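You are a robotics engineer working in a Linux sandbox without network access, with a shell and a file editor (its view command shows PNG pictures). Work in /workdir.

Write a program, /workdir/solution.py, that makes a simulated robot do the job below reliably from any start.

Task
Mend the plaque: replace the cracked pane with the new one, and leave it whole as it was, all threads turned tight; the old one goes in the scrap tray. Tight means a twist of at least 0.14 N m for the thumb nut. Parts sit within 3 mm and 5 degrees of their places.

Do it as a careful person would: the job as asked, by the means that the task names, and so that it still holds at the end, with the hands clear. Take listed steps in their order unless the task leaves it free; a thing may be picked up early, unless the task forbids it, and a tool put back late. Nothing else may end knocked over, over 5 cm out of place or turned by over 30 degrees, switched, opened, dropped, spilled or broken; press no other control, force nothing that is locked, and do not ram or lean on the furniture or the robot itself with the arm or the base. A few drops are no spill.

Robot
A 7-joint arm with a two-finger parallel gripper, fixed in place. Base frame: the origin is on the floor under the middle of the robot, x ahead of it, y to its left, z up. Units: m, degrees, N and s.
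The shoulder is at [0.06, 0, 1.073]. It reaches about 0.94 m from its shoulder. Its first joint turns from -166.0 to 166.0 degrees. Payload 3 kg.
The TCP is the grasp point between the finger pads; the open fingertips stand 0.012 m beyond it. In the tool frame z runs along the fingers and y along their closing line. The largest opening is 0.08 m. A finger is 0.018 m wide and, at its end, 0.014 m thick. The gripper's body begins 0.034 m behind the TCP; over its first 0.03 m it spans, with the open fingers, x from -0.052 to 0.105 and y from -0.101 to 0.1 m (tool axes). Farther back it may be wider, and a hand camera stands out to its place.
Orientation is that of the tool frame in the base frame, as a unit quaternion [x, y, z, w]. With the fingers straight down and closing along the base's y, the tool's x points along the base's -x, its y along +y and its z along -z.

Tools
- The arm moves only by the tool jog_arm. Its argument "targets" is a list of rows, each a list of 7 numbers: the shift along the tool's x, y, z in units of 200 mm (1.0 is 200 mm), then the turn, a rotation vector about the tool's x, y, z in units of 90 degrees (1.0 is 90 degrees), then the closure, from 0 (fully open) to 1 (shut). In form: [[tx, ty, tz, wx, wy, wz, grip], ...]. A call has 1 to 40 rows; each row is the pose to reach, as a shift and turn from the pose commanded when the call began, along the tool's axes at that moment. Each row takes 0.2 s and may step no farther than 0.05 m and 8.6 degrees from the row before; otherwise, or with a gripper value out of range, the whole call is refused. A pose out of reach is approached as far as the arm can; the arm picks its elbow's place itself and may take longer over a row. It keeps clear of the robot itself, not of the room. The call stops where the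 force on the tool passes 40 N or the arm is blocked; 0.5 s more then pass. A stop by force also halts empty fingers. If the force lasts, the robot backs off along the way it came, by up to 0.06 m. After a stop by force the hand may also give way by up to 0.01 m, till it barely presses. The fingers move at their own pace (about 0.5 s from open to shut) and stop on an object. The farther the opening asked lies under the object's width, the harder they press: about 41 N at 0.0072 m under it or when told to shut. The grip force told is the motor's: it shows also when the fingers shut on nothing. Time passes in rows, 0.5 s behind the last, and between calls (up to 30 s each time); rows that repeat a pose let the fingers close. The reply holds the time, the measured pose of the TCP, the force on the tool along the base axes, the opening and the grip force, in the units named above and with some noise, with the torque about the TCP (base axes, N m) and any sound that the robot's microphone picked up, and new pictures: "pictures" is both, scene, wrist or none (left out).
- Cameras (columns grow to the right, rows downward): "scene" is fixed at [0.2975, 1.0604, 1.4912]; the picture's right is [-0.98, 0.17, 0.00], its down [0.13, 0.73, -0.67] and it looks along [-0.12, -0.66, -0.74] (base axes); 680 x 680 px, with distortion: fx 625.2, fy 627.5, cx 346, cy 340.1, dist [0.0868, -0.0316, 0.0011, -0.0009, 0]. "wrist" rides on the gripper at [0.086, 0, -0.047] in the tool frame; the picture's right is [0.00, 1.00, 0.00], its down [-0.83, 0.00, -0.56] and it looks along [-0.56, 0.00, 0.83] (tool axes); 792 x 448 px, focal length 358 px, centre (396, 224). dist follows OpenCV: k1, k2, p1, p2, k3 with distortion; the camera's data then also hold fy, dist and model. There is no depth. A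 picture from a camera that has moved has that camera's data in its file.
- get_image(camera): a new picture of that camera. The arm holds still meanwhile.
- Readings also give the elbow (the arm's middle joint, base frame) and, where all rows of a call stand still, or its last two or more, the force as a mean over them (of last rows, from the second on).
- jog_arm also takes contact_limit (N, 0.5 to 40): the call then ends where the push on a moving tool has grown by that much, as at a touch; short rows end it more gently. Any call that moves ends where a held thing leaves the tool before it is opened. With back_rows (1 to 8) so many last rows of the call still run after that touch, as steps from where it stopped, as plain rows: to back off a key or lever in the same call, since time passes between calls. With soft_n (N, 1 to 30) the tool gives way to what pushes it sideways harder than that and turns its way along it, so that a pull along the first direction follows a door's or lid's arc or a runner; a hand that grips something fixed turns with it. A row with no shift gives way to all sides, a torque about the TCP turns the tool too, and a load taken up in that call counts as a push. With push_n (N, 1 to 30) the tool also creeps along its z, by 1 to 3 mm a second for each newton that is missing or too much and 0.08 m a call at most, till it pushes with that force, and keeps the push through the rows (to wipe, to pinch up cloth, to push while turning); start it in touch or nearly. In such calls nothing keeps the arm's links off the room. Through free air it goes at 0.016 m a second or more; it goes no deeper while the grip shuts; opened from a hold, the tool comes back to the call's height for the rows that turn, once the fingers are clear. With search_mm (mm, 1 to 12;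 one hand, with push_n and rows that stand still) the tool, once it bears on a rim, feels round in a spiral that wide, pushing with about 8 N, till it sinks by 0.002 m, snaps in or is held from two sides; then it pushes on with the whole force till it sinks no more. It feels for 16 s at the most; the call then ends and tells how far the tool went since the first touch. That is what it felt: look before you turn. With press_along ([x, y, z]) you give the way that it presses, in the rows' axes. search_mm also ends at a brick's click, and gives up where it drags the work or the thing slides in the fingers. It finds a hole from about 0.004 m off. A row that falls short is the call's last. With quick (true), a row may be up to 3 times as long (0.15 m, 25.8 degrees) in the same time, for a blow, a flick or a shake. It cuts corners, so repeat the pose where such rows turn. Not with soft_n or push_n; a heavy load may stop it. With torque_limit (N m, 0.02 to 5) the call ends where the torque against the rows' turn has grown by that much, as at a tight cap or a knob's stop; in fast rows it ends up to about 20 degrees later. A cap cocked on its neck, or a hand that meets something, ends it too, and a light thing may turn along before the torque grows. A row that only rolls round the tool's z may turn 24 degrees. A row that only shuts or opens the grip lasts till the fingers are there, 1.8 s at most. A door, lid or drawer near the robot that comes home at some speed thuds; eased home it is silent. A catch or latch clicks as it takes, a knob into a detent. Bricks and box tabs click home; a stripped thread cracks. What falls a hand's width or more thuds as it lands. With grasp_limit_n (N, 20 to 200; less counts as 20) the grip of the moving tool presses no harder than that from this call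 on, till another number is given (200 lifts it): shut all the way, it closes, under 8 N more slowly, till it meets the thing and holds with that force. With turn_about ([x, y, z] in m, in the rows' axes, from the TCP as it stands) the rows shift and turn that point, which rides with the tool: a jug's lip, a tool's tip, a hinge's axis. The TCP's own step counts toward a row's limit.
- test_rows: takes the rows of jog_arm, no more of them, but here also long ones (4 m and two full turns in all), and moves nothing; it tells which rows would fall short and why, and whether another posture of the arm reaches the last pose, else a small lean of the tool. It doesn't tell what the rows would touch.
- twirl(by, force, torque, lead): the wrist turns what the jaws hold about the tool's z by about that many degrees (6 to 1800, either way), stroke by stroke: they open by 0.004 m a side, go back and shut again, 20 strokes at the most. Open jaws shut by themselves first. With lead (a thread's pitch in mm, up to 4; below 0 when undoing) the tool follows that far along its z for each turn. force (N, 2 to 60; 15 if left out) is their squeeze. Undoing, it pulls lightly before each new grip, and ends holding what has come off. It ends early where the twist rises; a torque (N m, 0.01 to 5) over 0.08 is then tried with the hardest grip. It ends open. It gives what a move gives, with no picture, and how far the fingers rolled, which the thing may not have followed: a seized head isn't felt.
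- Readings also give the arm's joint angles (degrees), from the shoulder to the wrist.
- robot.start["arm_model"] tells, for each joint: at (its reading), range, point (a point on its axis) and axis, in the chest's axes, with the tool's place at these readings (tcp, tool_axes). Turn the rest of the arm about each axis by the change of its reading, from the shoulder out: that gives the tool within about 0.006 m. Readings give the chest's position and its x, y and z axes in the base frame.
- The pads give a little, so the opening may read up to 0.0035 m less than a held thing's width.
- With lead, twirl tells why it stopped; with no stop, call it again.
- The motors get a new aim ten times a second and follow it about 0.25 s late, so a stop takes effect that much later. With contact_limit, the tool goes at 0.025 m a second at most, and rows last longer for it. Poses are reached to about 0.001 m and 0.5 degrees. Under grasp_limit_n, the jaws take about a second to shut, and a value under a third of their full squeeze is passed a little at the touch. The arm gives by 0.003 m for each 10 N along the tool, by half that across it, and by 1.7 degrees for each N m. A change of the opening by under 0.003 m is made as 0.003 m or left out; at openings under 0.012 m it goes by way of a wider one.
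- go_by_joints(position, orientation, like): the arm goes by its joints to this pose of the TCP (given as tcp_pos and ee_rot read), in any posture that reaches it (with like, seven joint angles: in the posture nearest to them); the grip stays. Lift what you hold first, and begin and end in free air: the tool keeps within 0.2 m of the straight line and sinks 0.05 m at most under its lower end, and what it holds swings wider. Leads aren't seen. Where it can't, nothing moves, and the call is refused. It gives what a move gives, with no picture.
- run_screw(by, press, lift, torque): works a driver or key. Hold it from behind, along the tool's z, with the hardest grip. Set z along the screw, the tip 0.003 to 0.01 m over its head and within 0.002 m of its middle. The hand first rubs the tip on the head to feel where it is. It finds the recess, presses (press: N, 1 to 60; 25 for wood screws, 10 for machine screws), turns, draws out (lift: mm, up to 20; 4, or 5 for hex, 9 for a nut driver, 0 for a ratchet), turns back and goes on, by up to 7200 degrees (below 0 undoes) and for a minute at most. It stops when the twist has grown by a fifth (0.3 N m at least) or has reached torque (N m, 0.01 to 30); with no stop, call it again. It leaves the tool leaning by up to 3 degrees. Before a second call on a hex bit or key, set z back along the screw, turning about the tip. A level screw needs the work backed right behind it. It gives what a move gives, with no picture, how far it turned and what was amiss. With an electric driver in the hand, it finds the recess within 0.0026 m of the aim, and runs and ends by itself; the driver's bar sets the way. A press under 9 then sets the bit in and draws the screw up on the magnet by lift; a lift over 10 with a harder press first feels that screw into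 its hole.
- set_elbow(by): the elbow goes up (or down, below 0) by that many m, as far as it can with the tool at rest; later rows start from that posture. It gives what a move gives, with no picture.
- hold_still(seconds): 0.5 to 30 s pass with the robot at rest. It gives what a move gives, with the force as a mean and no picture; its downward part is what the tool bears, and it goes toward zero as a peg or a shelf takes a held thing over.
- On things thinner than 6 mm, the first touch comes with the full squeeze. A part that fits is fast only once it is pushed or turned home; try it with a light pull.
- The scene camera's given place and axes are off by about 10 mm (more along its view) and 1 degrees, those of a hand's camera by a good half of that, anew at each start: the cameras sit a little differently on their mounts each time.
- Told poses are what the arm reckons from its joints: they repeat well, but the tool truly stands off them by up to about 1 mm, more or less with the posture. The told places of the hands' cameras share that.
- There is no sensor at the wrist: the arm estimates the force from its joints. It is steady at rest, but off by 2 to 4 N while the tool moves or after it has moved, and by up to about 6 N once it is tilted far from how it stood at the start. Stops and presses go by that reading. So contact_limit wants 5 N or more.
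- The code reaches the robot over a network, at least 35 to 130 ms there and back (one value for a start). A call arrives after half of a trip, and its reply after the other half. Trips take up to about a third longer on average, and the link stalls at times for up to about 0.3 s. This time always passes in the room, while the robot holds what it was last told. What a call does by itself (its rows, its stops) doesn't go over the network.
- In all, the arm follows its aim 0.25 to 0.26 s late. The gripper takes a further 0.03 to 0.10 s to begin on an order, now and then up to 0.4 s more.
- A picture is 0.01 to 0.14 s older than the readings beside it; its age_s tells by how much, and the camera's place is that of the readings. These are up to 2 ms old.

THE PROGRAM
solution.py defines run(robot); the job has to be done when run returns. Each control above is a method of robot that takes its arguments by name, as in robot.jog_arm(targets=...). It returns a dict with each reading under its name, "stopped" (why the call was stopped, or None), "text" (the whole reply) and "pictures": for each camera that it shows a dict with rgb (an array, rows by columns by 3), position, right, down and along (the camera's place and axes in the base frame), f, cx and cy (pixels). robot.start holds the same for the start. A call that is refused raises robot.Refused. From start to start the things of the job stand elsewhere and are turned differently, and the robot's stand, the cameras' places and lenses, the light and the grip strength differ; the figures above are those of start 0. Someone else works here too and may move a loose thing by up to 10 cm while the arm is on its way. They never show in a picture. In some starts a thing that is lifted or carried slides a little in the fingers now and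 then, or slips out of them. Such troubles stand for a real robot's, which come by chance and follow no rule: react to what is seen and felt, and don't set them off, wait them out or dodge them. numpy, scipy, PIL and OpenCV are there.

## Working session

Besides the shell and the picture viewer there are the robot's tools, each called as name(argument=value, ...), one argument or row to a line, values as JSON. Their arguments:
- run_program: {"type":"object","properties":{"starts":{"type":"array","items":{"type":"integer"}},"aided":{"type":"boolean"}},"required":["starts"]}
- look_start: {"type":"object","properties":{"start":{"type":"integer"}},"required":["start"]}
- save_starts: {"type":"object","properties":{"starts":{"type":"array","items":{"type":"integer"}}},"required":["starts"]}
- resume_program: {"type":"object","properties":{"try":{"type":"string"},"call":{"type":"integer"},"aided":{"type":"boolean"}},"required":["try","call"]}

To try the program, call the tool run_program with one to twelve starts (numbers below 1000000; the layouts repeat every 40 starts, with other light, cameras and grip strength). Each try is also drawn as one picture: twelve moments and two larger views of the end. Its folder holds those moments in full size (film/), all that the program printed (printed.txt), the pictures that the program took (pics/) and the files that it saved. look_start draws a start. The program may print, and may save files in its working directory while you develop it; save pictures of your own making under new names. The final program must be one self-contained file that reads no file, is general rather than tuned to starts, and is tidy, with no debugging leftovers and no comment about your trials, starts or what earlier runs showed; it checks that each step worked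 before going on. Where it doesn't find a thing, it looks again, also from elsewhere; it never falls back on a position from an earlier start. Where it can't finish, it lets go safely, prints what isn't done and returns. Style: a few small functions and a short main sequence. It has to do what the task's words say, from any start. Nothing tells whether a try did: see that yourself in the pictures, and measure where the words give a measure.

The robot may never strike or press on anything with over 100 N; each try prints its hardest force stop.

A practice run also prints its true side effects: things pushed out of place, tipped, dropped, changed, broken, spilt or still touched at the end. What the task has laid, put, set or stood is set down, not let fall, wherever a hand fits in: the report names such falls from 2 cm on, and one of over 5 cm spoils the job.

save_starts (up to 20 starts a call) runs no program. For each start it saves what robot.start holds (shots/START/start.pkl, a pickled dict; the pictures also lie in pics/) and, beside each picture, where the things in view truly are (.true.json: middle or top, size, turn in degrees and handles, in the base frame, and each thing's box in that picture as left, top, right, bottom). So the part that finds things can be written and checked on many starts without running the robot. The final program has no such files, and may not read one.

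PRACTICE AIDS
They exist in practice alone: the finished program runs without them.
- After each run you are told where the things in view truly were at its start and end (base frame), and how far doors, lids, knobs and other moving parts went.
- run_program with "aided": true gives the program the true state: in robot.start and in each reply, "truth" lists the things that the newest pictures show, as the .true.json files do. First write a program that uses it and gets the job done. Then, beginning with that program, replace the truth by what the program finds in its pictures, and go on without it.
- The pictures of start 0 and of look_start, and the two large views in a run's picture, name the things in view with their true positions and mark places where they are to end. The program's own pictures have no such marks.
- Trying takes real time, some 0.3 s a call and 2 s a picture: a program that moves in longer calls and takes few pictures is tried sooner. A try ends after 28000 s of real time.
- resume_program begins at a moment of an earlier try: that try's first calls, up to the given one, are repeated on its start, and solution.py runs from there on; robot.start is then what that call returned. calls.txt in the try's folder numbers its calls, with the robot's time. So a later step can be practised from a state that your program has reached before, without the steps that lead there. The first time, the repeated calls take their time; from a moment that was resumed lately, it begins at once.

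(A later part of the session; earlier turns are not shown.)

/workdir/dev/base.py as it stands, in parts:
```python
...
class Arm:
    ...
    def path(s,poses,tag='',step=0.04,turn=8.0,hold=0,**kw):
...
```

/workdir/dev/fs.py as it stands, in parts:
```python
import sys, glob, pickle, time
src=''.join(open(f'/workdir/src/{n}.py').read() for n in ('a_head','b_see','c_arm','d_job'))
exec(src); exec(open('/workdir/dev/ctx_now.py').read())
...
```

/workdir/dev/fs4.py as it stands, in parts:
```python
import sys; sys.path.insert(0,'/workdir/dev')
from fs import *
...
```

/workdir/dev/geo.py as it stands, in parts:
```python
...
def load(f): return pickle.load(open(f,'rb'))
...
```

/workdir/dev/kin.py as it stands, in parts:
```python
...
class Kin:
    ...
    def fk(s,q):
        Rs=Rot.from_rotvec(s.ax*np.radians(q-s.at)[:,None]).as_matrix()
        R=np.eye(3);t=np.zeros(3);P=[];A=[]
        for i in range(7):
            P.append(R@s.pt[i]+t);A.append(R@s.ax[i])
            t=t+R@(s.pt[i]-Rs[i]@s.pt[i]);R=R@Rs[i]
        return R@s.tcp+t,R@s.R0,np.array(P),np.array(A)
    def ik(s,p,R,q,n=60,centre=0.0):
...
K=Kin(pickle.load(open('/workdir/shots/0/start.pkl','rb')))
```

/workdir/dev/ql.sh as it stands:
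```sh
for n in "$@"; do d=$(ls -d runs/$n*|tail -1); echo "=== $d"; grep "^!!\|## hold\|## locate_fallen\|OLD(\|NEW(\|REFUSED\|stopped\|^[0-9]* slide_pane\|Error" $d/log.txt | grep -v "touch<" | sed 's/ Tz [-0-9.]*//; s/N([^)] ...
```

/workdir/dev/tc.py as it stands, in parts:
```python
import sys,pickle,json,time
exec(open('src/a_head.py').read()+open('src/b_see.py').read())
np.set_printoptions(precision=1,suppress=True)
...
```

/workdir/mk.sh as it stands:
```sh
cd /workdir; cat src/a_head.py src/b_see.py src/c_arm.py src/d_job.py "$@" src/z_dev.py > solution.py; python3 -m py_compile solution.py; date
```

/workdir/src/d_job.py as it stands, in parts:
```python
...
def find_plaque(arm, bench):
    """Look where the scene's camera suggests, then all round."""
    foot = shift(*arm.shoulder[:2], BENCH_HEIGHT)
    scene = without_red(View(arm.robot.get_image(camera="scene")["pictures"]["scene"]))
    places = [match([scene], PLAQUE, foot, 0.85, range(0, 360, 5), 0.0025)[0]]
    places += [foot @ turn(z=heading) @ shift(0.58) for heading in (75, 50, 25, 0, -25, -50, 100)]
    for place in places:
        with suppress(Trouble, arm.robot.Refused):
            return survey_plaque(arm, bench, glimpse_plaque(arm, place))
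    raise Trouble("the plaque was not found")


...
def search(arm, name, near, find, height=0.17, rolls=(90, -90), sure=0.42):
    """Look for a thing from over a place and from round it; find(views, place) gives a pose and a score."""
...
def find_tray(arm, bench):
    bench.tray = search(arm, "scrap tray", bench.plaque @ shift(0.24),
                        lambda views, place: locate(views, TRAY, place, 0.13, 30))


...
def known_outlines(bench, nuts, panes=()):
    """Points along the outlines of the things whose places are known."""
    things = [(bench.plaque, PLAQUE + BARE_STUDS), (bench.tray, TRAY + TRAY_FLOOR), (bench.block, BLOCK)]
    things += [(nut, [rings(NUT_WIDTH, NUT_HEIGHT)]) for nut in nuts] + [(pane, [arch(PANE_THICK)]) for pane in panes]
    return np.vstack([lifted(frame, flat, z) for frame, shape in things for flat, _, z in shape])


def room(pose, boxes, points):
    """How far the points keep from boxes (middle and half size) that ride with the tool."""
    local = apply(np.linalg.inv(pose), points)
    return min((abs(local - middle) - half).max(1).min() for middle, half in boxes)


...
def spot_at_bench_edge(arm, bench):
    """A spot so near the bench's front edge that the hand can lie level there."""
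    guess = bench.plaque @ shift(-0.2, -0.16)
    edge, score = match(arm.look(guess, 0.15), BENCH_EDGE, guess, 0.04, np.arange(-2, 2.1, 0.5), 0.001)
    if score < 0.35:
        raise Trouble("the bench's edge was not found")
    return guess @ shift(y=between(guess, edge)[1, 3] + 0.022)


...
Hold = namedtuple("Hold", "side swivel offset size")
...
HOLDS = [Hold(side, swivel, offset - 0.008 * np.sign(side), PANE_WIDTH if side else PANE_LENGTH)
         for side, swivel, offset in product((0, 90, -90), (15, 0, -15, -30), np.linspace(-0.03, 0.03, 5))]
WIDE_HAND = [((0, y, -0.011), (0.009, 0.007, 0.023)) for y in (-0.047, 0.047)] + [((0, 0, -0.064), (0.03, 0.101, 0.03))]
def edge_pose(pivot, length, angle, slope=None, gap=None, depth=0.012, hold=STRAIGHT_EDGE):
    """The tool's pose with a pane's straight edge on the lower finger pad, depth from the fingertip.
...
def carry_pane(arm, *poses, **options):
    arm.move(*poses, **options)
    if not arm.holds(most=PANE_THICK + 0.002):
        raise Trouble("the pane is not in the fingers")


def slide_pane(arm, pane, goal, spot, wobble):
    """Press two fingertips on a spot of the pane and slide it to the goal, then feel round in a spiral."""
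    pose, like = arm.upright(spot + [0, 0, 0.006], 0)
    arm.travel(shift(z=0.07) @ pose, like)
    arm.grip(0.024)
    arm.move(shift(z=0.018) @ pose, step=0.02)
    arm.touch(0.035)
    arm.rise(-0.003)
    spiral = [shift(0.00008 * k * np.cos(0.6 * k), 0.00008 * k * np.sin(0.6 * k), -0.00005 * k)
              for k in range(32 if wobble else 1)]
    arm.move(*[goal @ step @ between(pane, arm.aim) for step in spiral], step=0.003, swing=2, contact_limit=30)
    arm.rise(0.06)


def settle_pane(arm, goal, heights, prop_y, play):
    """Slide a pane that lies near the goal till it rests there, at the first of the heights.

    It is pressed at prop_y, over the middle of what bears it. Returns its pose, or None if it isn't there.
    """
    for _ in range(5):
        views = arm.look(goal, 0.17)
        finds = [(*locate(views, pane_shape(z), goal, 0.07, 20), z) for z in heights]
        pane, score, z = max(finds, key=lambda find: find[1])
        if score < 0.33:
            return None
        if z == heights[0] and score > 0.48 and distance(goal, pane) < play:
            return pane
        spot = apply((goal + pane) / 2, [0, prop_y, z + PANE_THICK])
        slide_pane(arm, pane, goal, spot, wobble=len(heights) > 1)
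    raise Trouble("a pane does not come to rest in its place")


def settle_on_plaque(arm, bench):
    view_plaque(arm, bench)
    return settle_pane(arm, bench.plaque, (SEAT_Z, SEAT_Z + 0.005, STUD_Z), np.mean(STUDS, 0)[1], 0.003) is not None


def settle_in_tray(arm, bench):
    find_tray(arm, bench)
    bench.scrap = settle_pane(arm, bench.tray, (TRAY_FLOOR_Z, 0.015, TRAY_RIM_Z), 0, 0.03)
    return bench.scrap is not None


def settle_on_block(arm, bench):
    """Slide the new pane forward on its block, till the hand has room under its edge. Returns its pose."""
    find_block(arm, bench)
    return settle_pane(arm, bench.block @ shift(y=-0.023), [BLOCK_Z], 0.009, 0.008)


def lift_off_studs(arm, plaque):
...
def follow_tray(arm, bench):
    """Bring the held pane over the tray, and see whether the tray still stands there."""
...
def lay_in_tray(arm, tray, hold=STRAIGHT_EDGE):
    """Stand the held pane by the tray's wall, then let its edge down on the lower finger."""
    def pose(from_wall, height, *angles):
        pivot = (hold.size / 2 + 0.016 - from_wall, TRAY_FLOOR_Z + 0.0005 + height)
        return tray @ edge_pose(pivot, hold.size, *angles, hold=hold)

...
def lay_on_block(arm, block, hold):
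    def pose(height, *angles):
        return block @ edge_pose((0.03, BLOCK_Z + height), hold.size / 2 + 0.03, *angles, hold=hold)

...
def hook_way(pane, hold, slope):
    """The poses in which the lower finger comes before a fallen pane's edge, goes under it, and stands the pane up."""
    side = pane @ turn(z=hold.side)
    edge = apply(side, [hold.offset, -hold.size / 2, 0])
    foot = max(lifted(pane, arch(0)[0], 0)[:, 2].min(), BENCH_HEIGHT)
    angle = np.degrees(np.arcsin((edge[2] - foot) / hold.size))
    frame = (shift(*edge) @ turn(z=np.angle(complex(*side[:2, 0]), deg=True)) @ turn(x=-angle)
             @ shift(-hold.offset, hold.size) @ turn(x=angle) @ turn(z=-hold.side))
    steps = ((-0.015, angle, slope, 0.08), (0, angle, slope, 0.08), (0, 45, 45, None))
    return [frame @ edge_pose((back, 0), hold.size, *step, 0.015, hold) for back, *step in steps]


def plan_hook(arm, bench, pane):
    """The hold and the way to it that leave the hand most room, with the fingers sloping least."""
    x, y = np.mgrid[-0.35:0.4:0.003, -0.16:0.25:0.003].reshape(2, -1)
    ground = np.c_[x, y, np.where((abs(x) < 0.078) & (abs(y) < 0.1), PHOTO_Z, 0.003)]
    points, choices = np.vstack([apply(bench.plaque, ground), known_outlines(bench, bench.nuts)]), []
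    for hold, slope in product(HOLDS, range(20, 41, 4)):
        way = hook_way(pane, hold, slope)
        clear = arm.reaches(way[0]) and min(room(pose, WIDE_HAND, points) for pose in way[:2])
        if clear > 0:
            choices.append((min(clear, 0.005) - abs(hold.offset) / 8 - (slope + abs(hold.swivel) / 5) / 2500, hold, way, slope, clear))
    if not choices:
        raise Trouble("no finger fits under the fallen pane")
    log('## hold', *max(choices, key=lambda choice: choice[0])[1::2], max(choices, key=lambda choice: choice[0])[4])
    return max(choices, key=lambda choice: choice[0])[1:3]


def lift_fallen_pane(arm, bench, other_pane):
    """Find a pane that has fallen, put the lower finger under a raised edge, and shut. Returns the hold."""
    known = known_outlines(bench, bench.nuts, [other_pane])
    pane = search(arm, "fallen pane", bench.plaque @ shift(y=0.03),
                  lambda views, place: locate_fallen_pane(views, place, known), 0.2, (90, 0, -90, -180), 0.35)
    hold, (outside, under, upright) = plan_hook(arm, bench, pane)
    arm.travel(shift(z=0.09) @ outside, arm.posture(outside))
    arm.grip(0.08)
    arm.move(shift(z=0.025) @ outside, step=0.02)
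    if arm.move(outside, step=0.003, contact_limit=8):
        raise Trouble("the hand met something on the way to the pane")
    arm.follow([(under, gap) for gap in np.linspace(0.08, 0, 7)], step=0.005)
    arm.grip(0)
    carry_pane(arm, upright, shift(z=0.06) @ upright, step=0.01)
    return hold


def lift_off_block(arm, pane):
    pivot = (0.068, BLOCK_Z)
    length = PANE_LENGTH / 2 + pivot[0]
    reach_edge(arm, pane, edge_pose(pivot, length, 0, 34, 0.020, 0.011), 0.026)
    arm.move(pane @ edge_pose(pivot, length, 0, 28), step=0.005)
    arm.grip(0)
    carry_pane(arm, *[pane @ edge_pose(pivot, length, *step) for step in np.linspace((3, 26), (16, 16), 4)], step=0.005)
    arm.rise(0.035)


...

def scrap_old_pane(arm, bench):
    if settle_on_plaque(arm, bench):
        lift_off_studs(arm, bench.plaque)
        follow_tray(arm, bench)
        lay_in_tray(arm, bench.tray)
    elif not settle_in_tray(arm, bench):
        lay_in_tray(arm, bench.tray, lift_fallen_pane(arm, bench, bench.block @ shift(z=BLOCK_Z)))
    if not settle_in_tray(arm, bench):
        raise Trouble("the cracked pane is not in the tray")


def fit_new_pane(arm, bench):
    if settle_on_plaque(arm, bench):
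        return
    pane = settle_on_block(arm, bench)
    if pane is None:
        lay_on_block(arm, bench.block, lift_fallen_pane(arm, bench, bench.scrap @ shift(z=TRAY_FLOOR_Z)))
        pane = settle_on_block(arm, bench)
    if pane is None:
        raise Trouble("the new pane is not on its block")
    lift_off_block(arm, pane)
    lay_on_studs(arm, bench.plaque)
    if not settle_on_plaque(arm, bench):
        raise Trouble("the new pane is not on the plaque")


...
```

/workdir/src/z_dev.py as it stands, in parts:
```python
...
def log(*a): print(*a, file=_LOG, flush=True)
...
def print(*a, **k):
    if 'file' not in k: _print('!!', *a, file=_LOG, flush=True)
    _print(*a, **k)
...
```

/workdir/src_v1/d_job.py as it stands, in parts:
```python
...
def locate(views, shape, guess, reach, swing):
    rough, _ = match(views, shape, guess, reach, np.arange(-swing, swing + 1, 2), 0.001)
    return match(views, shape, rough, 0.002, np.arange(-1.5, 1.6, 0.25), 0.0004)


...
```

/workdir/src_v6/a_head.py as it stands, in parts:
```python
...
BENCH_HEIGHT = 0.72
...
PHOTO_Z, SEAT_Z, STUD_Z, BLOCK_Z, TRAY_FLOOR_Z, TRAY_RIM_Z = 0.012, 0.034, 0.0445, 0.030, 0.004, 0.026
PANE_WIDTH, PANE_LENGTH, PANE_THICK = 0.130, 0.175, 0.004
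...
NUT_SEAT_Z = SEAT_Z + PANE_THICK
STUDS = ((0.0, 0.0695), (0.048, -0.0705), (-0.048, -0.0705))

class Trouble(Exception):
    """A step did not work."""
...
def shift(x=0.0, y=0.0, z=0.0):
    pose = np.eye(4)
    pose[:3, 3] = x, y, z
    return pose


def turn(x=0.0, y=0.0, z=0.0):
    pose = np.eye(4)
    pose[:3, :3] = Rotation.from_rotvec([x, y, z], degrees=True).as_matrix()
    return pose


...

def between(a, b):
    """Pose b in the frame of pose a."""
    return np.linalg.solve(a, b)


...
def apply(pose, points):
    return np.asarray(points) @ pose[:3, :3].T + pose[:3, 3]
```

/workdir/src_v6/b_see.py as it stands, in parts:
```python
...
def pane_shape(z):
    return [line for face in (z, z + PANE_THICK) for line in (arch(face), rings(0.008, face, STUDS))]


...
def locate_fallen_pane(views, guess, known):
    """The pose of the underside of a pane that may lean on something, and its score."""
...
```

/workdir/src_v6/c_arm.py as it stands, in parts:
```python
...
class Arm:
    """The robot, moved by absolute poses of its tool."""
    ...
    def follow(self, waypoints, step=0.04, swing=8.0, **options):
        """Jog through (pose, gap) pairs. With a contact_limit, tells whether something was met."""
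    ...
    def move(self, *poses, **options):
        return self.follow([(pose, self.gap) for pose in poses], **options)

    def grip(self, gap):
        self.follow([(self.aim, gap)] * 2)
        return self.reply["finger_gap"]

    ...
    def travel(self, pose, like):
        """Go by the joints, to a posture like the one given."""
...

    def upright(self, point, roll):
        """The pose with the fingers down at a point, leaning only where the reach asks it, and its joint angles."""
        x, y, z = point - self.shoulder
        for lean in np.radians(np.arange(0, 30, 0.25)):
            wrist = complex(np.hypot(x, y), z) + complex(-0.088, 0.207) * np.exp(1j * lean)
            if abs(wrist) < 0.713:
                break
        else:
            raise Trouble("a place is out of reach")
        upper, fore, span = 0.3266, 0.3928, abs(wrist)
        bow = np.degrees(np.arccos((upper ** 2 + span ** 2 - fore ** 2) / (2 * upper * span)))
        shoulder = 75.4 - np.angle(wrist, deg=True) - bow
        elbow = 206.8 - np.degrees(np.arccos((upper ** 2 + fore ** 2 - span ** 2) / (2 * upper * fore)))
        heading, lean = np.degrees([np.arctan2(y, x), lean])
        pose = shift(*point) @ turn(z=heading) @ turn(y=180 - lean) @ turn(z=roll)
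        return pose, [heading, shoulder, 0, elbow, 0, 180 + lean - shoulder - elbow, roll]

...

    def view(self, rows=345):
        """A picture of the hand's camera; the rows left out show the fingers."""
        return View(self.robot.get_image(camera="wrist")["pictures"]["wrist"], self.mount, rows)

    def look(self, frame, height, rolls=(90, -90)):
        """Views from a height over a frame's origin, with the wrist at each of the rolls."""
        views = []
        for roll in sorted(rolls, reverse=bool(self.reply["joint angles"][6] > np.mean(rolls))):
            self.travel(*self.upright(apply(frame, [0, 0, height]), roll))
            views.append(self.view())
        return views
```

resume_program(
  try="058_start3036",
  call=118,
  aided=true,
)

```text
start 3036: the program ran to its end; ended at 526 s after 50 calls; force stops 0; side effects: rg cracked was dropped, not set down; picture: runs/063_start3036/film.png
truly, at the start (base frame, m): new pane middle [0.297, 0.778, 0.752], turned -45.0 degrees; thumb nut middle [0.355, 0.621, 0.765], turned -45.0 degrees; thumb nut middle [0.423, 0.553, 0.765], turned -45.0 degrees; thumb nut middle [0.487, 0.685, 0.765], turned -45.0 degrees; cracked pane middle [0.438, 0.636, 0.756], turned -45.0 degrees; scrap top [0.608, 0.467, 0.724], turned -45.0 degrees; scrap tray middle [0.608, 0.467, 0.733], turned -45.0 degrees; arched plaque middle [0.438, 0.636, 0.742], turned -45.0 degrees
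truly, at the end (base frame, m): new pane middle [0.297, 0.778, 0.752], turned -45.0 degrees; thumb nut middle [0.507, 0.541, 0.727], turned -103.0 degrees; thumb nut middle [0.474, 0.507, 0.727], turned -99.0 degrees; thumb nut middle [0.541, 0.575, 0.727], turned -88.0 degrees; cracked pane middle [0.597, 0.457, 0.726], turned -47.0 degrees; scrap top [0.608, 0.467, 0.724], turned -45.0 degrees; scrap tray middle [0.608, 0.467, 0.733], turned -45.0 degrees; arched plaque middle [0.439, 0.637, 0.742], turned -44.0 degrees; wall bumper middle [0.793, 0.282, 0.735], turned -45.0 degrees; wall bumper middle [0.827, 0.316, 0.735], turned -45.0 degrees; brass hanger middle [0.776, 0.231, 0.735], turned -45.0 degrees; wall bumper middle [0.827, 0.248, 0.735], turned -45.0 degrees; wall bumper middle [0.861, 0.282, 0.735], turned -45.0 degrees; large picture frame middle [0.746, 0.746, 0.727], turned 138.0 degrees; grey frame glass middle [0.746, 0.746, 0.727], turned 138.0 degrees; spotted backing board middle [0.746, 0.746, 0.724], turned 138.0 degrees
```

```bash
cd /workdir && sh dev/ql.sh 060 061 062 063
```

```text
=== runs/060_start3037
 >> NEW(-199.6,0.9,32 y-0 t0 h4) OLD(16.6,-30.0,36 y-1 t15 h50) TR(240.2,-1.5,13 y-0 t0 h26)
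## from (-0.1,30.3 y-0.0) [ 16.7 -29.8 31.9] rot [-17. -2. -2.] 0.30
## from (16.7,-29.8 y-0.0) [ 17. -29.8 33.7] rot [-14. -0. -1.] 0.33
## from (99.9,30.3 y-0.0) [ 19.1 -28.7 30.1] rot [-18. 4. -5.] 0.24
## from (-100.1,30.3 y-0.0) [-14.5 -73.4 0.6] rot [ 4. -2. 2.] 0.21
## from (-0.0,110.3 y-0.0) [-82.5 202.1 12.8] rot [9. 4. 1.] 0.28
## from (199.9,70.3 y-0.0) [143.6 26.3 2.2] rot [ 5. -4. -3.] 0.22
## from (-200.1,70.3 y-0.0) [-234.9 28.7 -2.9] rot [ 1. -3. -1.] 0.24
!! the fallen pane was not found
## from (0.0,30.4 y-0.0) [ 17. -30.5 31.5] rot [-15. -2. -1.] 0.31
## from (17.0,-30.5 y-0.0) [ 16.6 -32.6 33. ] rot [-15. -2. -1.] 0.34
## from (100.0,30.4 y-0.0) [ 19.6 -29. 30. ] rot [-18. 4. -5.] 0.23
## from (-100.0,30.4 y-0.0) [-21.4 -74.9 9.5] rot [10. -2. 2.] 0.19
## from (0.1,110.4 y-0.0) [-79.5 200.4 7.7] rot [12. -7. -1.] 0.29
## from (200.1,70.4 y-0.0) [142.2 30.6 -10.7] rot [2. 6. 0.] 0.23
## from (-199.9,70.4 y-0.0) [-233.7 29.5 8.4] rot [ -8. -10. 7.] 0.23
!! the fallen pane was not found
=== runs/061_start3038
 >> NEW(-199.4,-0.2,32 y-0 t0 h4) OLD(89.0,-59.8,39 y21 t15 h57) TR(241.8,0.8,13 y-0 t0 h26)
## from (-0.1,30.3 y0.1) [ 9.5 -72.9 6.5] rot [7. 0. 0.] 0.20
## from (99.9,30.4 y0.1) [ 88.9 -59.8 36.7] rot [-11. 11. 22.] 0.36
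## from (88.9,-59.8 y0.1) [ 87.8 -61.3 35.3] rot [-12. 11. 23.] 0.44
## hold Hold(side=0, swivel=0, offset=(0.0), size=0.175) 20 0.0119
 >> OLD(84.8,-49.9,55 y23 t21 h67)
 >> OLD(79.8,-36.5,135 y23 t46 h130)
 >> OLD(199.4,32.0,133 y7 t56 h152)
!! a pose is out of reach
 >> OLD(200.1,32.7,94 y7 t56 h151)
 >> OLD(201.5,35.5,85 y6 t54 h148) TR(238.3,3.0,13 y1 t0 h26)
 >> OLD(201.5,34.1,76 y6 t55 h148) TR(231.2,5.8,13 y3 t0 h26)
 >> OLD(202.2,34.8,76 y7 t55 h148)
 >> OLD(205.0,20.7,18 y4 t10 h28)
75 slide_pane<settle_pane<settle_in_tray<scrap_ [216.4 13.5 43.3] F [ 2. -1. 1.] g 24.4 0 q 33 58 7 75 -9 47 4 
 >> OLD(205.0,20.7,17 y4 t10 h27)
 >> OLD(204.3,22.8,17 y5 t9 h26)
 >> OLD(204.3,22.8,15 y5 t8 h22) TR(231.2,7.2,13 y3 t0 h26)
79 slide_pane<settle_pane<settle_in_tray<scrap_ [245. -0.7 27.1] F [ 1. -2. 0.] g 24.4 0 q 31 58 6 78 -8 44 5 
 >> OLD(222.0,19.2,6 y-1 t0 h4) TR(222.0,7.9,13 y3 t0 h26)
80 slide_pane<settle_pane<settle_in_tray<scrap_ [245.7 0.8 27.3] F [ 1. -2. -0.] g 24.4 0 q 31 58 6 78 -8 44 5 
!! DONE
=== runs/062_start3042
 >> NEW(-200.3,-0.9,32 y0 t0 h4) OLD(122.9,-31.3,23 y5 t8 h24) TR(245.2,-0.8,13 y-1 t0 h26)
19 slide_pane<settle_pane<settle_in_tray<scrap_ [254.7 0. 54.5] F [ 0. -2. 1.] g 23.7 0 q 39 47 -5 94 6 39 -4 
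!! the hand met nothing
## from (-0.7,30.4 y0.2) [113.5 -26.9 31. ] rot [ 4. -6. 8.] 0.27
## from (113.5,-26.9 y0.2) [122.9 -31.3 19.2] rot [-1. -6. 5.] 0.52
## hold Hold(side=0, swivel=0, offset=(0.015), size=0.175) 28 0.0007
!! a pose is out of reach
=== runs/063_start3036
 >> NEW(-199.9,-0.9,32 y0 t0 h4) OLD(235.7,-56.0,20 y-8 t9 h34) TR(239.9,-0.9,13 y0 t0 h26)
19 slide_pane<settle_pane<settle_in_tray<scrap_ [238.5 -26.9 54.3] F [ 0. -1. 0.] g 23.6 0 q 37 49 4 90 -5 41 3 
 >> OLD(235.7,-54.6,20 y-8 t9 h35)
23 slide_pane<settle_pane<settle_in_tray<scrap_ [240.3 27.3 27. ] F [ 0. -2. 0.] g 23.6 0 q 37 62 6 69 -7 49 -5 
 >> OLD(236.4,-24.2,17 y-4 t7 h28)
24 slide_pane<settle_pane<settle_in_tray<scrap_ [241.2 27. 26.9] F [ 0. -1. 0.] g 23.6 0 q 37 63 6 69 -7 49 -5 
32 slide_pane<settle_pane<settle_in_tray<scrap_ [238.2 -10.6 54.3] F [ 0. -1. -1.] g 23.6 0 q 36 52 5 85 -6 43 3 
36 slide_pane<settle_pane<settle_in_tray<scrap_ [244.5 10.6 26. ] F [ 0. -1. 0.] g 23.6 0 q 36 59 6 76 -7 45 -1 
 >> OLD(239.2,-15.7,6 y-2 t0 h4)
!! DONE
```

```bash
cd /workdir && for n in 061 062; do grep "lift_fallen\|lay_in_tray" runs/$n*/log.txt | grep -v "look" | sed 's/ Tz [-0-9.]*//; s/  */ /g; s/lift_fallen_pane/LF/; s/<scrap_old_p[a-z]*//' | cut -c1-250; done; grep "reach_edge\|lift_off_studs\|follow_tray\|lay_in_tray" runs/052_start3042/log.txt runs/052_start2023/log.txt -h | grep -v "PIC\|block\|_blo" | sed 's/ Tz [-0-9.]*//; s/  */ /g; s/<scrap_old_p[a-z]*//' | cut -c1-150; python3 - <<'E'
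import pickle,glob
s=pickle.load(open(glob.glob('/workdir/shots/*/start.pkl')[0],'rb'))
print(s['arm_model']['range'])
E
cat dev/kin.py | head -50
```

```text
41 travel<LF go_b t543 [ 122. -139.1 176.6] F [-0. 1. -2.] g 35.5 0 q -31 51 69 130 156 23 55 
42 grip<LF jog_ t545 [ 121.9 -139. 176.6] F [-0. 1. -2.] g 79.5 0 q -31 51 69 130 156 23 55 
43 LF jog_ t546 [ 122. -139.1 111.4] F [-1. 0. -0.] g 79.5 0 q -25 58 60 127 150 28 54 
44 LF jog_ t548 [ 121.7 -138.6 86.1] F [ 1. 0. -0.] g 79.5 0 q -23 60 57 126 149 29 53 
45 LF jog_ t551 [ 116.5 -125.2 86.1] F [ 1. -0. -1.] g 3.3 43 q -21 61 57 123 149 29 54 
46 grip<LF jog_ t552 [ 116.5 -125.2 86.1] F [ 1. 0. -1.] g 3.3 44 q -21 61 57 123 149 29 54 
47 carry_pane<LF jog_ t556 [103.5 -93.2 197.1] F [ 2. -0. -1.] g 3.3 43 q 6 33 46 107 153 -8 87 
48 carry_pane<lay_in_tray jog_ t557 [207.1 -15.8 205.3] F [ 1. -0. -1.] g 3.3 43 q 22 48 26 70 164 -33 84 out of reach, approached as far as the arm can: row 4 (row 4: joint 5, 6 at its end (1 is at the shoulder); short by 0.009 m and 1.0 degrees)
57 travel<LF go_b t560 [ 144.8 -110.6 148. ] F [-2. 1. -2.] g 35.7 0 q -52 98 71 139 -164 43 -24 
58 grip<LF jog_ t562 [ 144.7 -110.7 147.9] F [-2. 1. -2.] g 79.5 0 q -52 98 71 139 -164 43 -24 
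59 LF jog_ t562 [ 144.6 -110.7 141.3] F [-1. -0. -1.] g 79.5 0 q -52 99 71 138 -164 43 -24 out of reach, approached as far as the arm can: row 1 (row 1: joint 2, 5 at its end (1 is at the shoulder); short by 0.009 m and 1.0 degrees)
102 travel<reach_edge<lift_off_studs go_b t367 [ -0.4 -96.4 134.3] F [-1. 0. 0.] g 35.4 0 q 59 23 -1 126 -97 22 19 
103 grip<reach_edge<lift_off_studs jog_ t368 [ -0.3 -96.2 134.2] F [-1. -0. 0.] g 35.4 0 q 59 23 -1 126 -97 22 19 
104 reach_edge<lift_off_studs jog_ t369 [ -0.2 -95.6 44.6] F [-3. -2. 1.] g 35.4 0 q 59 36 0 119 -110 25 34 
105 reach_edge<lift_off_studs jog_ t371 [ -0.4 -76.3 43.4] F [-1. -3. 1.] g 35.4 0 q 58 38 0 115 -108 24 31 
106 lift_off_studs jog_ t376 [ -0.4 -77.3 89.4] F [-2. 1. 0.] g 35.7 0 q 64 34 1 127 -138 57 71 
107 grip<lift_off_studs jog_ t377 [ -0.6 -77.4 90.1] F [-3. 1. -0.] g 3.6 34 q 64 34 1 127 -138 56 71 
108 carry_pane<lift_off_studs jog_ t379 [ -0.2 -82.8 90.7] F [-1. 0. -1.] g 3.6 34 q 66 35 1 129 -140 64 75 
109 rise<lift_off_studs jog_ t380 [ 0.1 -82.8 100.4] F [-2. -0. -3.] g 3.6 34 q 66 33 1 129 -140 64 75 
110 carry_pane<lift_off_studs jog_ t383 [ -1.2 23.2 219.2] F [-1. -2. -0.] g 3.6 34 q 47 30 12 102 -44 38 -42 
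111 carry_pane<follow_tray jog_ t385 [240.5 -23.3 219.6] F [-2. -1. -0.] g 3.6 34 q 26 21 9 118 -40 21 -63 
113 carry_pane<lay_in_tray jog_ t387 [240.9 11.2 169.1] F [-1. -3. -1.] g 3.6 34 q 36 31 -4 112 -55 8 -45 
114 lay_in_tray jog_ t389 [240.9 11.4 156.9] F [-1. -1. 1.] g 3.6 34 q 38 32 -6 112 -56 7 -43 
115 grip<lay_in_tray jog_ t390 [240.9 11.5 157. ] F [-1. -1. 2.] g 50.1 0 q 37 32 -6 112 -56 7 -43 
116 lay_in_tray jog_ t395 [240.9 -39.9 36.9] F [-1. -2. 1.] g 60.3 0 q 47 44 -18 112 -66 -1 -29 
117 lay_in_tray jog_ t396 [241.5 -49.8 37.4] F [-0. -0. 2.] g 60.0 0 q 49 44 -21 113 -68 -3 -26 
118 rise<lay_in_tray jog_ t399 [241.1 -50.3 156.7] F [-1. -1. 0.] g 60.3 0 q 35 25 -3 123 -54 10 -48 
102 travel<reach_edge<lift_off_studs go_b t373 [ -0.4 -97.2 134.1] F [ 1. 1. -1.] g 36.2 0 q 62 18 -2 134 -102 24 26 
103 grip<reach_edge<lift_off_studs jog_ t374 [ -0.3 -97. 134. ] F [ 1. 1. -1.] g 36.2 0 q 62 18 -2 134 -101 24 25 
104 reach_edge<lift_off_studs jog_ t376 [ -0.1 -96.1 43.7] F [ 1. -0. -1.] g 36.2 0 q 61 32 0 127 -115 27 41 
105 reach_edge<lift_off_studs jog_ t377 [ -0.1 -76.6 43.9] F [ 0. -2. -1.] g 36.2 0 q 60 33 0 124 -113 26 38 
106 lift_off_studs jog_ t382 [ -0.3 -78.8 89.9] F [ 2. -1. -2.] g 36.2 0 q 67 30 2 136 -136 61 73 
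107 grip<lift_off_studs jog_ t383 [ -0.4 -78.9 89.7] F [ 1. -1. -2.] g 3.6 36 q 67 30 2 136 -136 61 73 
108 carry_pane<lift_off_studs jog_ t386 [ -0.6 -83.2 90.6] F [-1. 1. -3.] g 3.6 36 q 68 31 2 137 -137 68 78 
109 rise<lift_off_studs jog_ t387 [ -0.6 -83.6 100.5] F [-0. 1. -4.] g 3.6 36 q 68 30 2 138 -137 68 77 
110 carry_pane<lift_off_studs jog_ t389 [ -0.2 22.3 219.8] F [ 2. -1. -1.] g 3.6 36 q 50 22 9 114 -44 34 -39 
111 carry_pane<follow_tray jog_ t391 [239.8 -24.4 219.7] F [-0. 0. -2.] g 3.6 36 q 30 14 3 129 -41 17 -62 
113 carry_pane<lay_in_tray jog_ t394 [240.5 11.3 169.4] F [-1. -2. -1.] g 3.6 36 q 43 26 -13 122 -61 3 -38 
114 lay_in_tray jog_ t396 [240.5 11.4 157.1] F [ 1. -0. -0.] g 3.6 36 q 45 27 -16 121 -64 2 -35 
115 grip<lay_in_tray jog_ t397 [240.5 11.3 157. ] F [ 1. -1. 1.] g 50.4 1 q 45 27 -16 121 -64 2 -35 
116 lay_in_tray jog_ t401 [241.1 -40.5 36.4] F [-0. -1. -1.] g 59.5 0 q 66 48 -40 118 -74 -15 -13 
117 lay_in_tray jog_ t403 [240.8 -49.6 37.1] F [1. 1. 2.] g 59.3 0 q 70 50 -45 120 -71 -18 -13 
118 rise<lay_in_tray jog_ t406 [240.7 -50.8 157. ] F [ 2. -2. -2.] g 59.5 0 q 41 19 -12 132 -60 6 -43 
[[-164.0, 164.0], [-99.0, 99.0], [-164.0, 164.0], [6.0, 174.0], [-164.0, 164.0], [-33.0, 179.0], [-209.0, 119.0]]
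import numpy as np,pickle,json
from scipy.spatial.transform import Rotation as Rot
np.set_printoptions(precision=3,suppress=True,linewidth=150)
def Rz(d): return Rot.from_euler('z',d,degrees=True).as_matrix()
def Rx(d): return Rot.from_euler('x',d,degrees=True).as_matrix()
def Ry(d): return Rot.from_euler('y',d,degrees=True).as_matrix()
class Kin:
    def __init__(s,st):
        m=st['arm_model']; s.at=np.array(m['at']); s.lim=np.array(m['range']); c=np.array(st['chest position'])
        s.pt=np.array(m['point'])+c; s.ax=np.array(m['axis']); s.ax/=np.linalg.norm(s.ax,axis=1)[:,None]; s.tcp=np.array(m['tcp'])+c
        s.R0=Rot.from_matrix(np.array(m['tool_axes']).T).as_matrix()
    def fk(s,q):
        Rs=Rot.from_rotvec(s.ax*np.radians(q-s.at)[:,None]).as_matrix()
        R=np.eye(3);t=np.zeros(3);P=[];A=[]
        for i in range(7):
            P.append(R@s.pt[i]+t);A.append(R@s.ax[i])
            t=t+R@(s.pt[i]-Rs[i]@s.pt[i]);R=R@Rs[i]
        return R@s.tcp+t,R@s.R0,np.array(P),np.array(A)
    def ik(s,p,R,q,n=60,centre=0.0):
        q=np.array(q,float)
        mid=s.lim.mean(1);half=(s.lim[:,1]-s.lim[:,0])/2
        for k in range(n):
            p1,R1,P,A=s.fk(q)
            e=np.r_[p-p1,.3*Rot.from_matrix(R@R1.T).as_rotvec()]
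            if np.linalg.norm(e)<1e-4 and (not centre or k>n*.7): break
            J=np.vstack([np.cross(A,p1-P).T,.3*A.T])
            Ji=J.T@np.linalg.inv(J@J.T+1e-4*np.eye(6))
            dq=np.degrees(Ji@e)
            if centre and k<n*.7:
                g=np.exp(-(q-s.lim[:,0])/15)-np.exp(-(s.lim[:,1]-q)/15)
                dq+=(np.eye(7)-Ji@J)@g*centre
            dq*=min(1,20/np.abs(dq).max())
            q=np.clip(q+dq,s.lim[:,0],s.lim[:,1])
        return q,np.linalg.norm(e)
    def margin(s,q): return np.minimum(q-s.lim[:,0],s.lim[:,1]-q).min()
def tilt(theta,side):
    # tool z forward and down by theta, camera to +X (side=1) or -X
    z=np.array([0,np.cos(np.radians(theta)),-np.sin(np.radians(theta))]);x=np.array([side,0,0.]);return np.c_[x,np.cross(z,x),z]
def layout(s):
    t=json.load(open(f'/workdir/shots/{s}/pics/000_scene.true.json'))['things']
    c=[x for x in t if x['name']=='cracked pane'][0]
    return np.array(c['centre'])*[1,1,0],Rz(c['yaw'])
K=Kin(pickle.load(open('/workdir/shots/0/start.pkl','rb')))
```

```bash
cd /workdir && for n in 049 060 061 062 063; do echo == $n; grep -A2 "## locate z4 " runs/$n*/log.txt | grep -v "^--" | awk '{printf "%s%s %s %s  ", $3,$4,$5,$6; if (NR%3==0) print ""}'; done; echo; grep -h "## locate z4 " runs/052*/log.txt runs/046*/log.txt | awk '{print $NF}' | sort | tr '\n' ' '
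```

```text
== 049
z4(286.0,-10.5 y-6.0) 0.27  z15(286.7,-5.5 y-6.2) 0.28  z26(289.0,0.4 y-6.7) 0.33  
z4(282.1,-8.1 y-4.3) 0.27  z15(283.0,-4.8 y-5.8) 0.25  z26(285.2,-0.6 y-5.2) 0.32  
== 060
z4(238.5,-9.3 y-0.0) 0.20  z15(241.7,-3.7 y0.2) 0.22  z26(240.9,1.3 y-1.0) 0.25  
z4(236.2,-9.7 y0.2) 0.19  z15(244.2,-3.1 y0.5) 0.20  z26(239.2,0.9 y0.5) 0.25  
== 061
z4(235.2,-7.9 y0.6) 0.19  z15(249.6,-3.3 y0.6) 0.22  z26(240.9,4.0 y0.6) 0.25  
z4(204.6,21.4 y2.8) 0.27  z15(203.5,19.0 y6.6) 0.35  z26(208.5,23.1 y6.6) 0.31  
z4(221.8,19.0 y-0.9) 0.80  z15(226.3,22.0 y-0.4) 0.32  z26(220.6,11.9 y3.8) 0.31  
z4(221.7,19.3 y-0.9) 0.81  z15(221.6,22.5 y-0.7) 0.33  z26(219.5,11.3 y4.6) 0.33  
== 062
z4(231.8,-7.2 y4.2) 0.27  z15(254.0,-4.0 y-1.0) 0.26  z26(261.9,0.4 y-1.8) 0.33  
z4(232.1,-7.6 y3.7) 0.27  z15(254.3,-3.8 y-1.3) 0.26  z26(261.5,1.4 y-1.8) 0.33  
== 063
z4(234.8,-55.5 y-8.9) 0.25  z15(236.8,-57.8 y-0.4) 0.31  z26(235.7,-55.4 y-8.7) 0.37  
z4(236.5,-22.5 y-4.2) 0.34  z15(235.6,-26.1 y-3.7) 0.40  z26(236.5,-22.1 y-4.7) 0.41  
z4(239.1,-15.6 y-1.9) 0.73  z15(239.2,-19.6 y-4.7) 0.26  z26(238.9,-17.9 y-0.7) 0.35  
z4(239.0,-15.6 y-1.9) 0.73  z15(238.4,-17.8 y-1.2) 0.29  z26(238.6,-18.0 y-0.4) 0.37  

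0.71 0.73 0.73 0.76 0.77 0.77 0.78 0.78 0.79 0.79 0.79 0.79 0.79 0.79 0.80 0.80 0.80 0.80 0.80 0.81 0.81 0.81 0.82 
```

```bash
cd /workdir && python3 - <<'E'
s=open('src/c_arm.py').read()
a=s.index('    def upright(self'); b=s.index('    def view(self')
s=s[:a]+'''    def inner_joints(self, hand):
        """The first four joint angles, elbow up, for the tool's pose at roll 0; None where it is out of reach."""
        x, y, z = apply(hand, [0.088, 0, -0.207]) - self.shoulder
        upper, fore, span = 0.3266, 0.3928, np.linalg.norm([x, y, z])
        if not 0.25 < span < 0.713:
            return None
        bow = np.degrees(np.arccos((upper ** 2 + span ** 2 - fore ** 2) / (2 * upper * span)))
        elbow = np.degrees(np.arccos((upper ** 2 + fore ** 2 - span ** 2) / (2 * upper * fore)))
        return [np.degrees(np.arctan2(y, x)), 75.4 - np.degrees(np.arcsin(z / span)) - bow, 0, 206.8 - elbow]

    def upright(self, point, roll):
        """The pose with the fingers down at a point, leaning only where the reach asks it, and its joint angles."""
        x, y, _ = point - self.shoulder
        for lean in np.arange(0, 30, 0.25):
            hand = shift(*point) @ turn(z=np.degrees(np.arctan2(y, x))) @ turn(y=180 - lean)
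            joints = self.inner_joints(hand)
            if joints:
                return hand @ turn(z=roll), joints + [0, 180 - lean - joints[1] - joints[3], roll]
        raise Trouble("a place is out of reach")

    def posture(self, pose):
        """Joint angles that come near to any pose, with the wrist well off its stops."""
        choices = []
        for roll in range(-180, 91, 5):
            hand = pose @ turn(z=-roll)
            joints = self.inner_joints(hand)
            if joints:
                wrist = between(turn(z=joints[0]) @ turn(y=joints[1] + joints[3]), hand)
                twist, skew, bend = Rotation.from_matrix(wrist[:3, :3]).as_euler("ZXY", degrees=True)
                if abs(twist) < 145 and abs(skew) < 25 and bend > -15:
                    choices.append((abs(skew) + abs(twist) / 10, joints + [twist, bend, roll]))
        if not choices:
            raise Trouble("a pose is out of reach")
        return min(choices)[1]

'''+s[b:]
open('src/c_arm.py','w').write(s)

s=open('src/d_job.py').read()
a=s.index('def plan_hook'); b=s.index('def lift_off_block')
s=s[:a]+'''def plan_hook(arm, bench, pane):
    """A hold within reach that leaves the hand room, its way and the joint angles for it; None where there is none."""
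    x, y = np.mgrid[-0.35:0.4:0.003, BENCH_EDGE_Y:0.25:0.003].reshape(2, -1)
    ground = np.c_[x, y, np.where((abs(x) < 0.078) & (abs(y) < 0.1), PHOTO_Z, 0.003)]
    points, choices = np.vstack([apply(bench.plaque, ground), known_outlines(bench, bench.nuts)]), []
    for hold, slope in product(HOLDS, range(20, 41, 4)):
        way = hook_way(pane, hold, slope)
        clear = min(room(pose, WIDE_HAND, points) for pose in way[:2])
        merit = min(clear, 0.005) - abs(hold.offset) / 8 - abs(slope - 32) / 2500 - abs(hold.swivel - 5) / 10000
        if clear > 0:
            choices.append((merit, hold, way, slope, clear))
    for _, hold, way, *more in sorted(choices, key=lambda choice: -choice[0]):
        with suppress(Trouble):
            q = arm.posture(way[0]); log('## hold', tuple(hold), more, np.round(q))
            return hold, way, arm.posture(way[0])
    return None


def find_fallen_pane(arm, bench, other_pane):
    known = known_outlines(bench, bench.nuts, [other_pane])
    return search(arm, "fallen pane", bench.plaque, lambda views, place: locate_fallen_pane(views, place, known),
                  0.2, (90, 0, -90, -180), 0.31)


def lift_fallen_pane(arm, bench, pane, goal):
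    """Put the lower finger under a raised edge, shut, and bring the pane over the goal. Returns the hold."""
    plan = plan_hook(arm, bench, pane)
    if plan is None:
        x, y, _ = between(bench.plaque, pane)[:3, 3]
        nearer = bench.plaque @ shift(x, max(y - 0.04, BENCH_EDGE_Y + 0.06))
        slide_pane(arm, level(pane), nearer, apply(pane, [0, 0, PANE_THICK]))
        raise Trouble("the fallen pane had to be drawn forward")
    hold, (outside, under, upright), like = plan
    arm.travel(shift(z=0.09) @ outside, like)
    arm.grip(0.08)
    arm.move(shift(z=0.025) @ outside, step=0.02)
    if arm.move(outside, step=0.003, contact_limit=8):
        raise Trouble("the hand met something on the way to the pane")
    arm.follow([(under, gap) for gap in np.linspace(0.08, 0, 7)], step=0.005)
    arm.grip(0)
    carry_pane(arm, upright, shift(z=0.1) @ upright, step=0.015)
    over = goal @ edge_pose((hold.size / 2, 0.1), hold.size, 60, hold=hold)
    arm.travel(over, arm.posture(over))
    return hold


'''+s[b:]
a=s.index('def settle_in_tray'); b=s.index('def settle_on_block')
s=s[:a]+'''def lies_in_tray(arm, bench):
    find_tray(arm, bench)
    bench.scrap, score = locate(arm.look(bench.tray, 0.17), pane_shape(TRAY_FLOOR_Z), bench.tray, 0.03, 24)
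    return score > 0.48


'''+s[b:]
a=s.index('def scrap_old_pane'); b=s.index('def fit_new_pane')
s=s[:a]+'''def scrap_old_pane(arm, bench):
    if settle_on_plaque(arm, bench):
        lift_off_studs(arm, bench.plaque)
        follow_tray(arm, bench)
        lay_in_tray(arm, bench.tray)
    elif not lies_in_tray(arm, bench):
        pane = find_fallen_pane(arm, bench, bench.block @ shift(z=BLOCK_Z))
        if (abs(between(bench.tray, pane)[:2, 3]) < (0.07, 0.09)).all():
            slide_pane(arm, level(pane), bench.tray, apply((pane + bench.tray) / 2, [0, 0, 0.008]))
        else:
            lay_in_tray(arm, bench.tray, lift_fallen_pane(arm, bench, pane, bench.tray))
    if not lies_in_tray(arm, bench):
        raise Trouble("the cracked pane is not in the tray")


'''+s[b:]
s=s.replace('''        lay_on_block(arm, bench.block, lift_fallen_pane(arm, bench, bench.scrap @ shift(z=TRAY_FLOOR_Z)))
''','''        pane = find_fallen_pane(arm, bench, bench.scrap @ shift(z=TRAY_FLOOR_Z))
        lay_on_block(arm, bench.block, lift_fallen_pane(arm, bench, pane, bench.block))
''')
s=s.replace("def slide_pane(arm, pane, goal, spot, wobble):","def slide_pane(arm, pane, goal, spot, wobble=False):")
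s=s.replace("shift(-0.2, -0.16)","shift(-0.2, BENCH_EDGE_Y)")
s=s.replace("    for _ in range(5):\n        try:\n            step(","    for _ in range(7):\n        try:\n            step(")
open('src/d_job.py','w').write(s)
s=open('src/a_head.py').read()
s=s.replace("STUDS = ((0.0,","BENCH_EDGE_Y = -0.16\nSTUDS = ((0.0,")
s=s.replace('''def between(a, b):''','''def heading(pose):
    return np.degrees(np.arctan2(pose[1, 0], pose[0, 0]))


def level(pose):
    """The level frame on the bench under a pose."""
    return shift(*pose[:2, 3], BENCH_HEIGHT) @ turn(z=heading(pose))


def between(a, b):''')
open('src/a_head.py','w').write(s)
s=open('src/d_job.py').read()
s=s.replace("turn(z=np.angle(complex(*side[:2, 0]), deg=True))","turn(z=heading(side))")
s=s.replace("turn(z=heading) @ shift(0.58) for heading in","turn(z=angle) @ shift(0.58) for angle in")
open('src/d_job.py','w').write(s)
E
cat > dev/tq.py <<'E'
import sys; sys.path.insert(0,'/workdir/dev')
from kin import K, pickle
exec(''.join(open(f'/workdir/src/{n}.py').read() for n in ('a_head','b_see','c_arm','d_job')))
st=pickle.load(open('/workdir/shots/0/start.pkl','rb'))
arm=Arm(SimpleNamespace(start=st))
for r in (.6,.8,.84):
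    p,q=arm.upright(np.array([.06+r*.6,r*.8,.76]),-40); f=K.fk(np.array(q)); print(np.round(q),f[0]-p[:3,3],abs(f[1]-p[:3,:3]).max())
for P in (shift(.332,.53,.72)@turn(z=-45),shift(.474,.601,.72)@turn(z=-45),shift(.66,.04,.72)@turn(z=-90)):
  print()
  for x in (.24,-.2):
    for side in (0,90,-90):
      out=[]
      for sw in (15,0,-15,-30):
        h=Hold(side,sw,0,PANE_WIDTH if side else PANE_LENGTH)
        poses=[edge_pose((h.size/2,.1),h.size,60,hold=h)]+([edge_pose((h.size/2+.01,.005),h.size,60,hold=h),edge_pose((h.size/2+.006,.005),h.size,8,66,.06,.017,hold=h)] if x>0 else [edge_pose((.03,.03),h.size/2+.03,*a,hold=h) for a in ((45,45),(14,55))])
        try:
            q=arm.posture(P@poses[0]); es=[]
            for p in poses:
                q,e=K.ik((P@p)[:3,3],(P@p)[:3,:3],q); es.append(e)
            out.append(f"{max(es):.3f} {np.round(q[[2,4,5,6]]).astype(int)}")
        except Trouble: out.append('none')
      print(x,side,out)
E
python3 dev/tq.py
```

```text
[ 53.  38.   0. 114.   0.  28. -40.] [-0. -0. -0.] 0.00010420615585299941
[ 53.  75.   0.  43.   0.  59. -40.] [-0.     0.    -0.001] 7.758544600609818e-05
[ 53.  78.   0.  43.   0.  44. -40.] [-0.     0.    -0.001] 7.545759730240298e-05

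0.24 0 ['0.000 [ -5 -78  20   7]', '0.000 [-43 -77 -19  16]', '0.000 [  52   57  -31 -150]', '0.000 [   3  115   22 -189]']
0.24 90 ['0.000 [ -1  35  50 -21]', '0.000 [  1  50  30 -32]', '0.000 [  5  82  15 -59]', '0.000 [  -6  131   17 -101]']
0.24 -90 ['0.000 [  2 -18  66  38]', '0.000 [  0 -30  48  48]', '0.000 [ -2 -51  35  66]', '0.000 [ -2 -82  31  93]']
-0.2 0 ['0.000 [  -5 -101   25   34]', '0.000 [  -6 -136   12   63]', '0.087 [ 20   6 -33 -89]', '0.001 [ -34  136   38 -199]']
-0.2 90 ['0.000 [ -1  43  58 -32]', '0.000 [  1  59  41 -44]', '0.000 [  3  86  29 -65]', '0.000 [ -5 121  29 -93]']
-0.2 -90 ['0.000 [  1 -22  80  45]', '0.000 [  1 -34  64  52]', '0.000 [  1 -52  52  65]', '0.000 [  2 -75  46  83]']

0.24 0 ['0.000 [ -7 -54  19 -24]', '0.000 [ -6 -21   1 -58]', '0.000 [  15   42    1 -127]', '0.000 [   8   78   21 -161]']
0.24 90 ['0.000 [ -3  28  73 -13]', '0.000 [ -1  35  48 -20]', '0.000 [  3  49  26 -33]', '0.000 [  7  83  11 -66]']
0.24 -90 ['none', '0.000 [  2 -28  63  33]', '0.000 [ -1 -42  42  45]', '0.000 [ -3 -67  28  68]']
-0.2 0 ['0.000 [-24 -79   9   9]', '0.000 [-28 -28 -17 -40]', '0.000 [  42   42  -23 -143]', '0.000 [  15  105   17 -194]']
-0.2 90 ['0.000 [  1  33  79 -20]', '0.000 [  2  42  55 -29]', '0.000 [  6  57  35 -42]', '0.000 [  7  87  23 -68]']
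-0.2 -90 ['none', '0.000 [  0 -33  77  35]', '0.000 [ -2 -46  55  47]', '0.000 [ -3 -67  42  64]']

0.24 0 ['0.000 [-10 -92  11   7]', '0.000 [-13 -21 -16 -64]', '0.000 [  14  104    5 -191]', '0.000 [   4   94   28 -184]']
0.24 90 ['0.000 [ -1  27  57 -27]', '0.000 [  0  42  38 -38]', '0.000 [  3  67  23 -60]', '0.000 [  1 109  20 -97]']
0.24 -90 ['0.000 [  1 -24  61  31]', '0.000 [  0 -36  42  41]', '0.000 [ -2 -61  27  61]', '0.000 [ -2 -99  24  94]']
-0.2 0 ['0.000 [  -6 -124   18   41]', '0.057 [-17  -7 -33 -72]', '0.000 [ -41  131   33 -199]', '0.012 [ -20  116   41 -203]']
-0.2 90 ['0.000 [ -1  34  67 -36]', '0.000 [ -1  48  50 -46]', '0.000 [  1  70  38 -63]', '0.000 [ -1 100  34 -87]']
-0.2 -90 ['0.000 [  1 -29  72  38]', '0.000 [  0 -42  55  47]', '0.000 [  0 -63  43  63]', '0.000 [  1 -90  38  85]']
```

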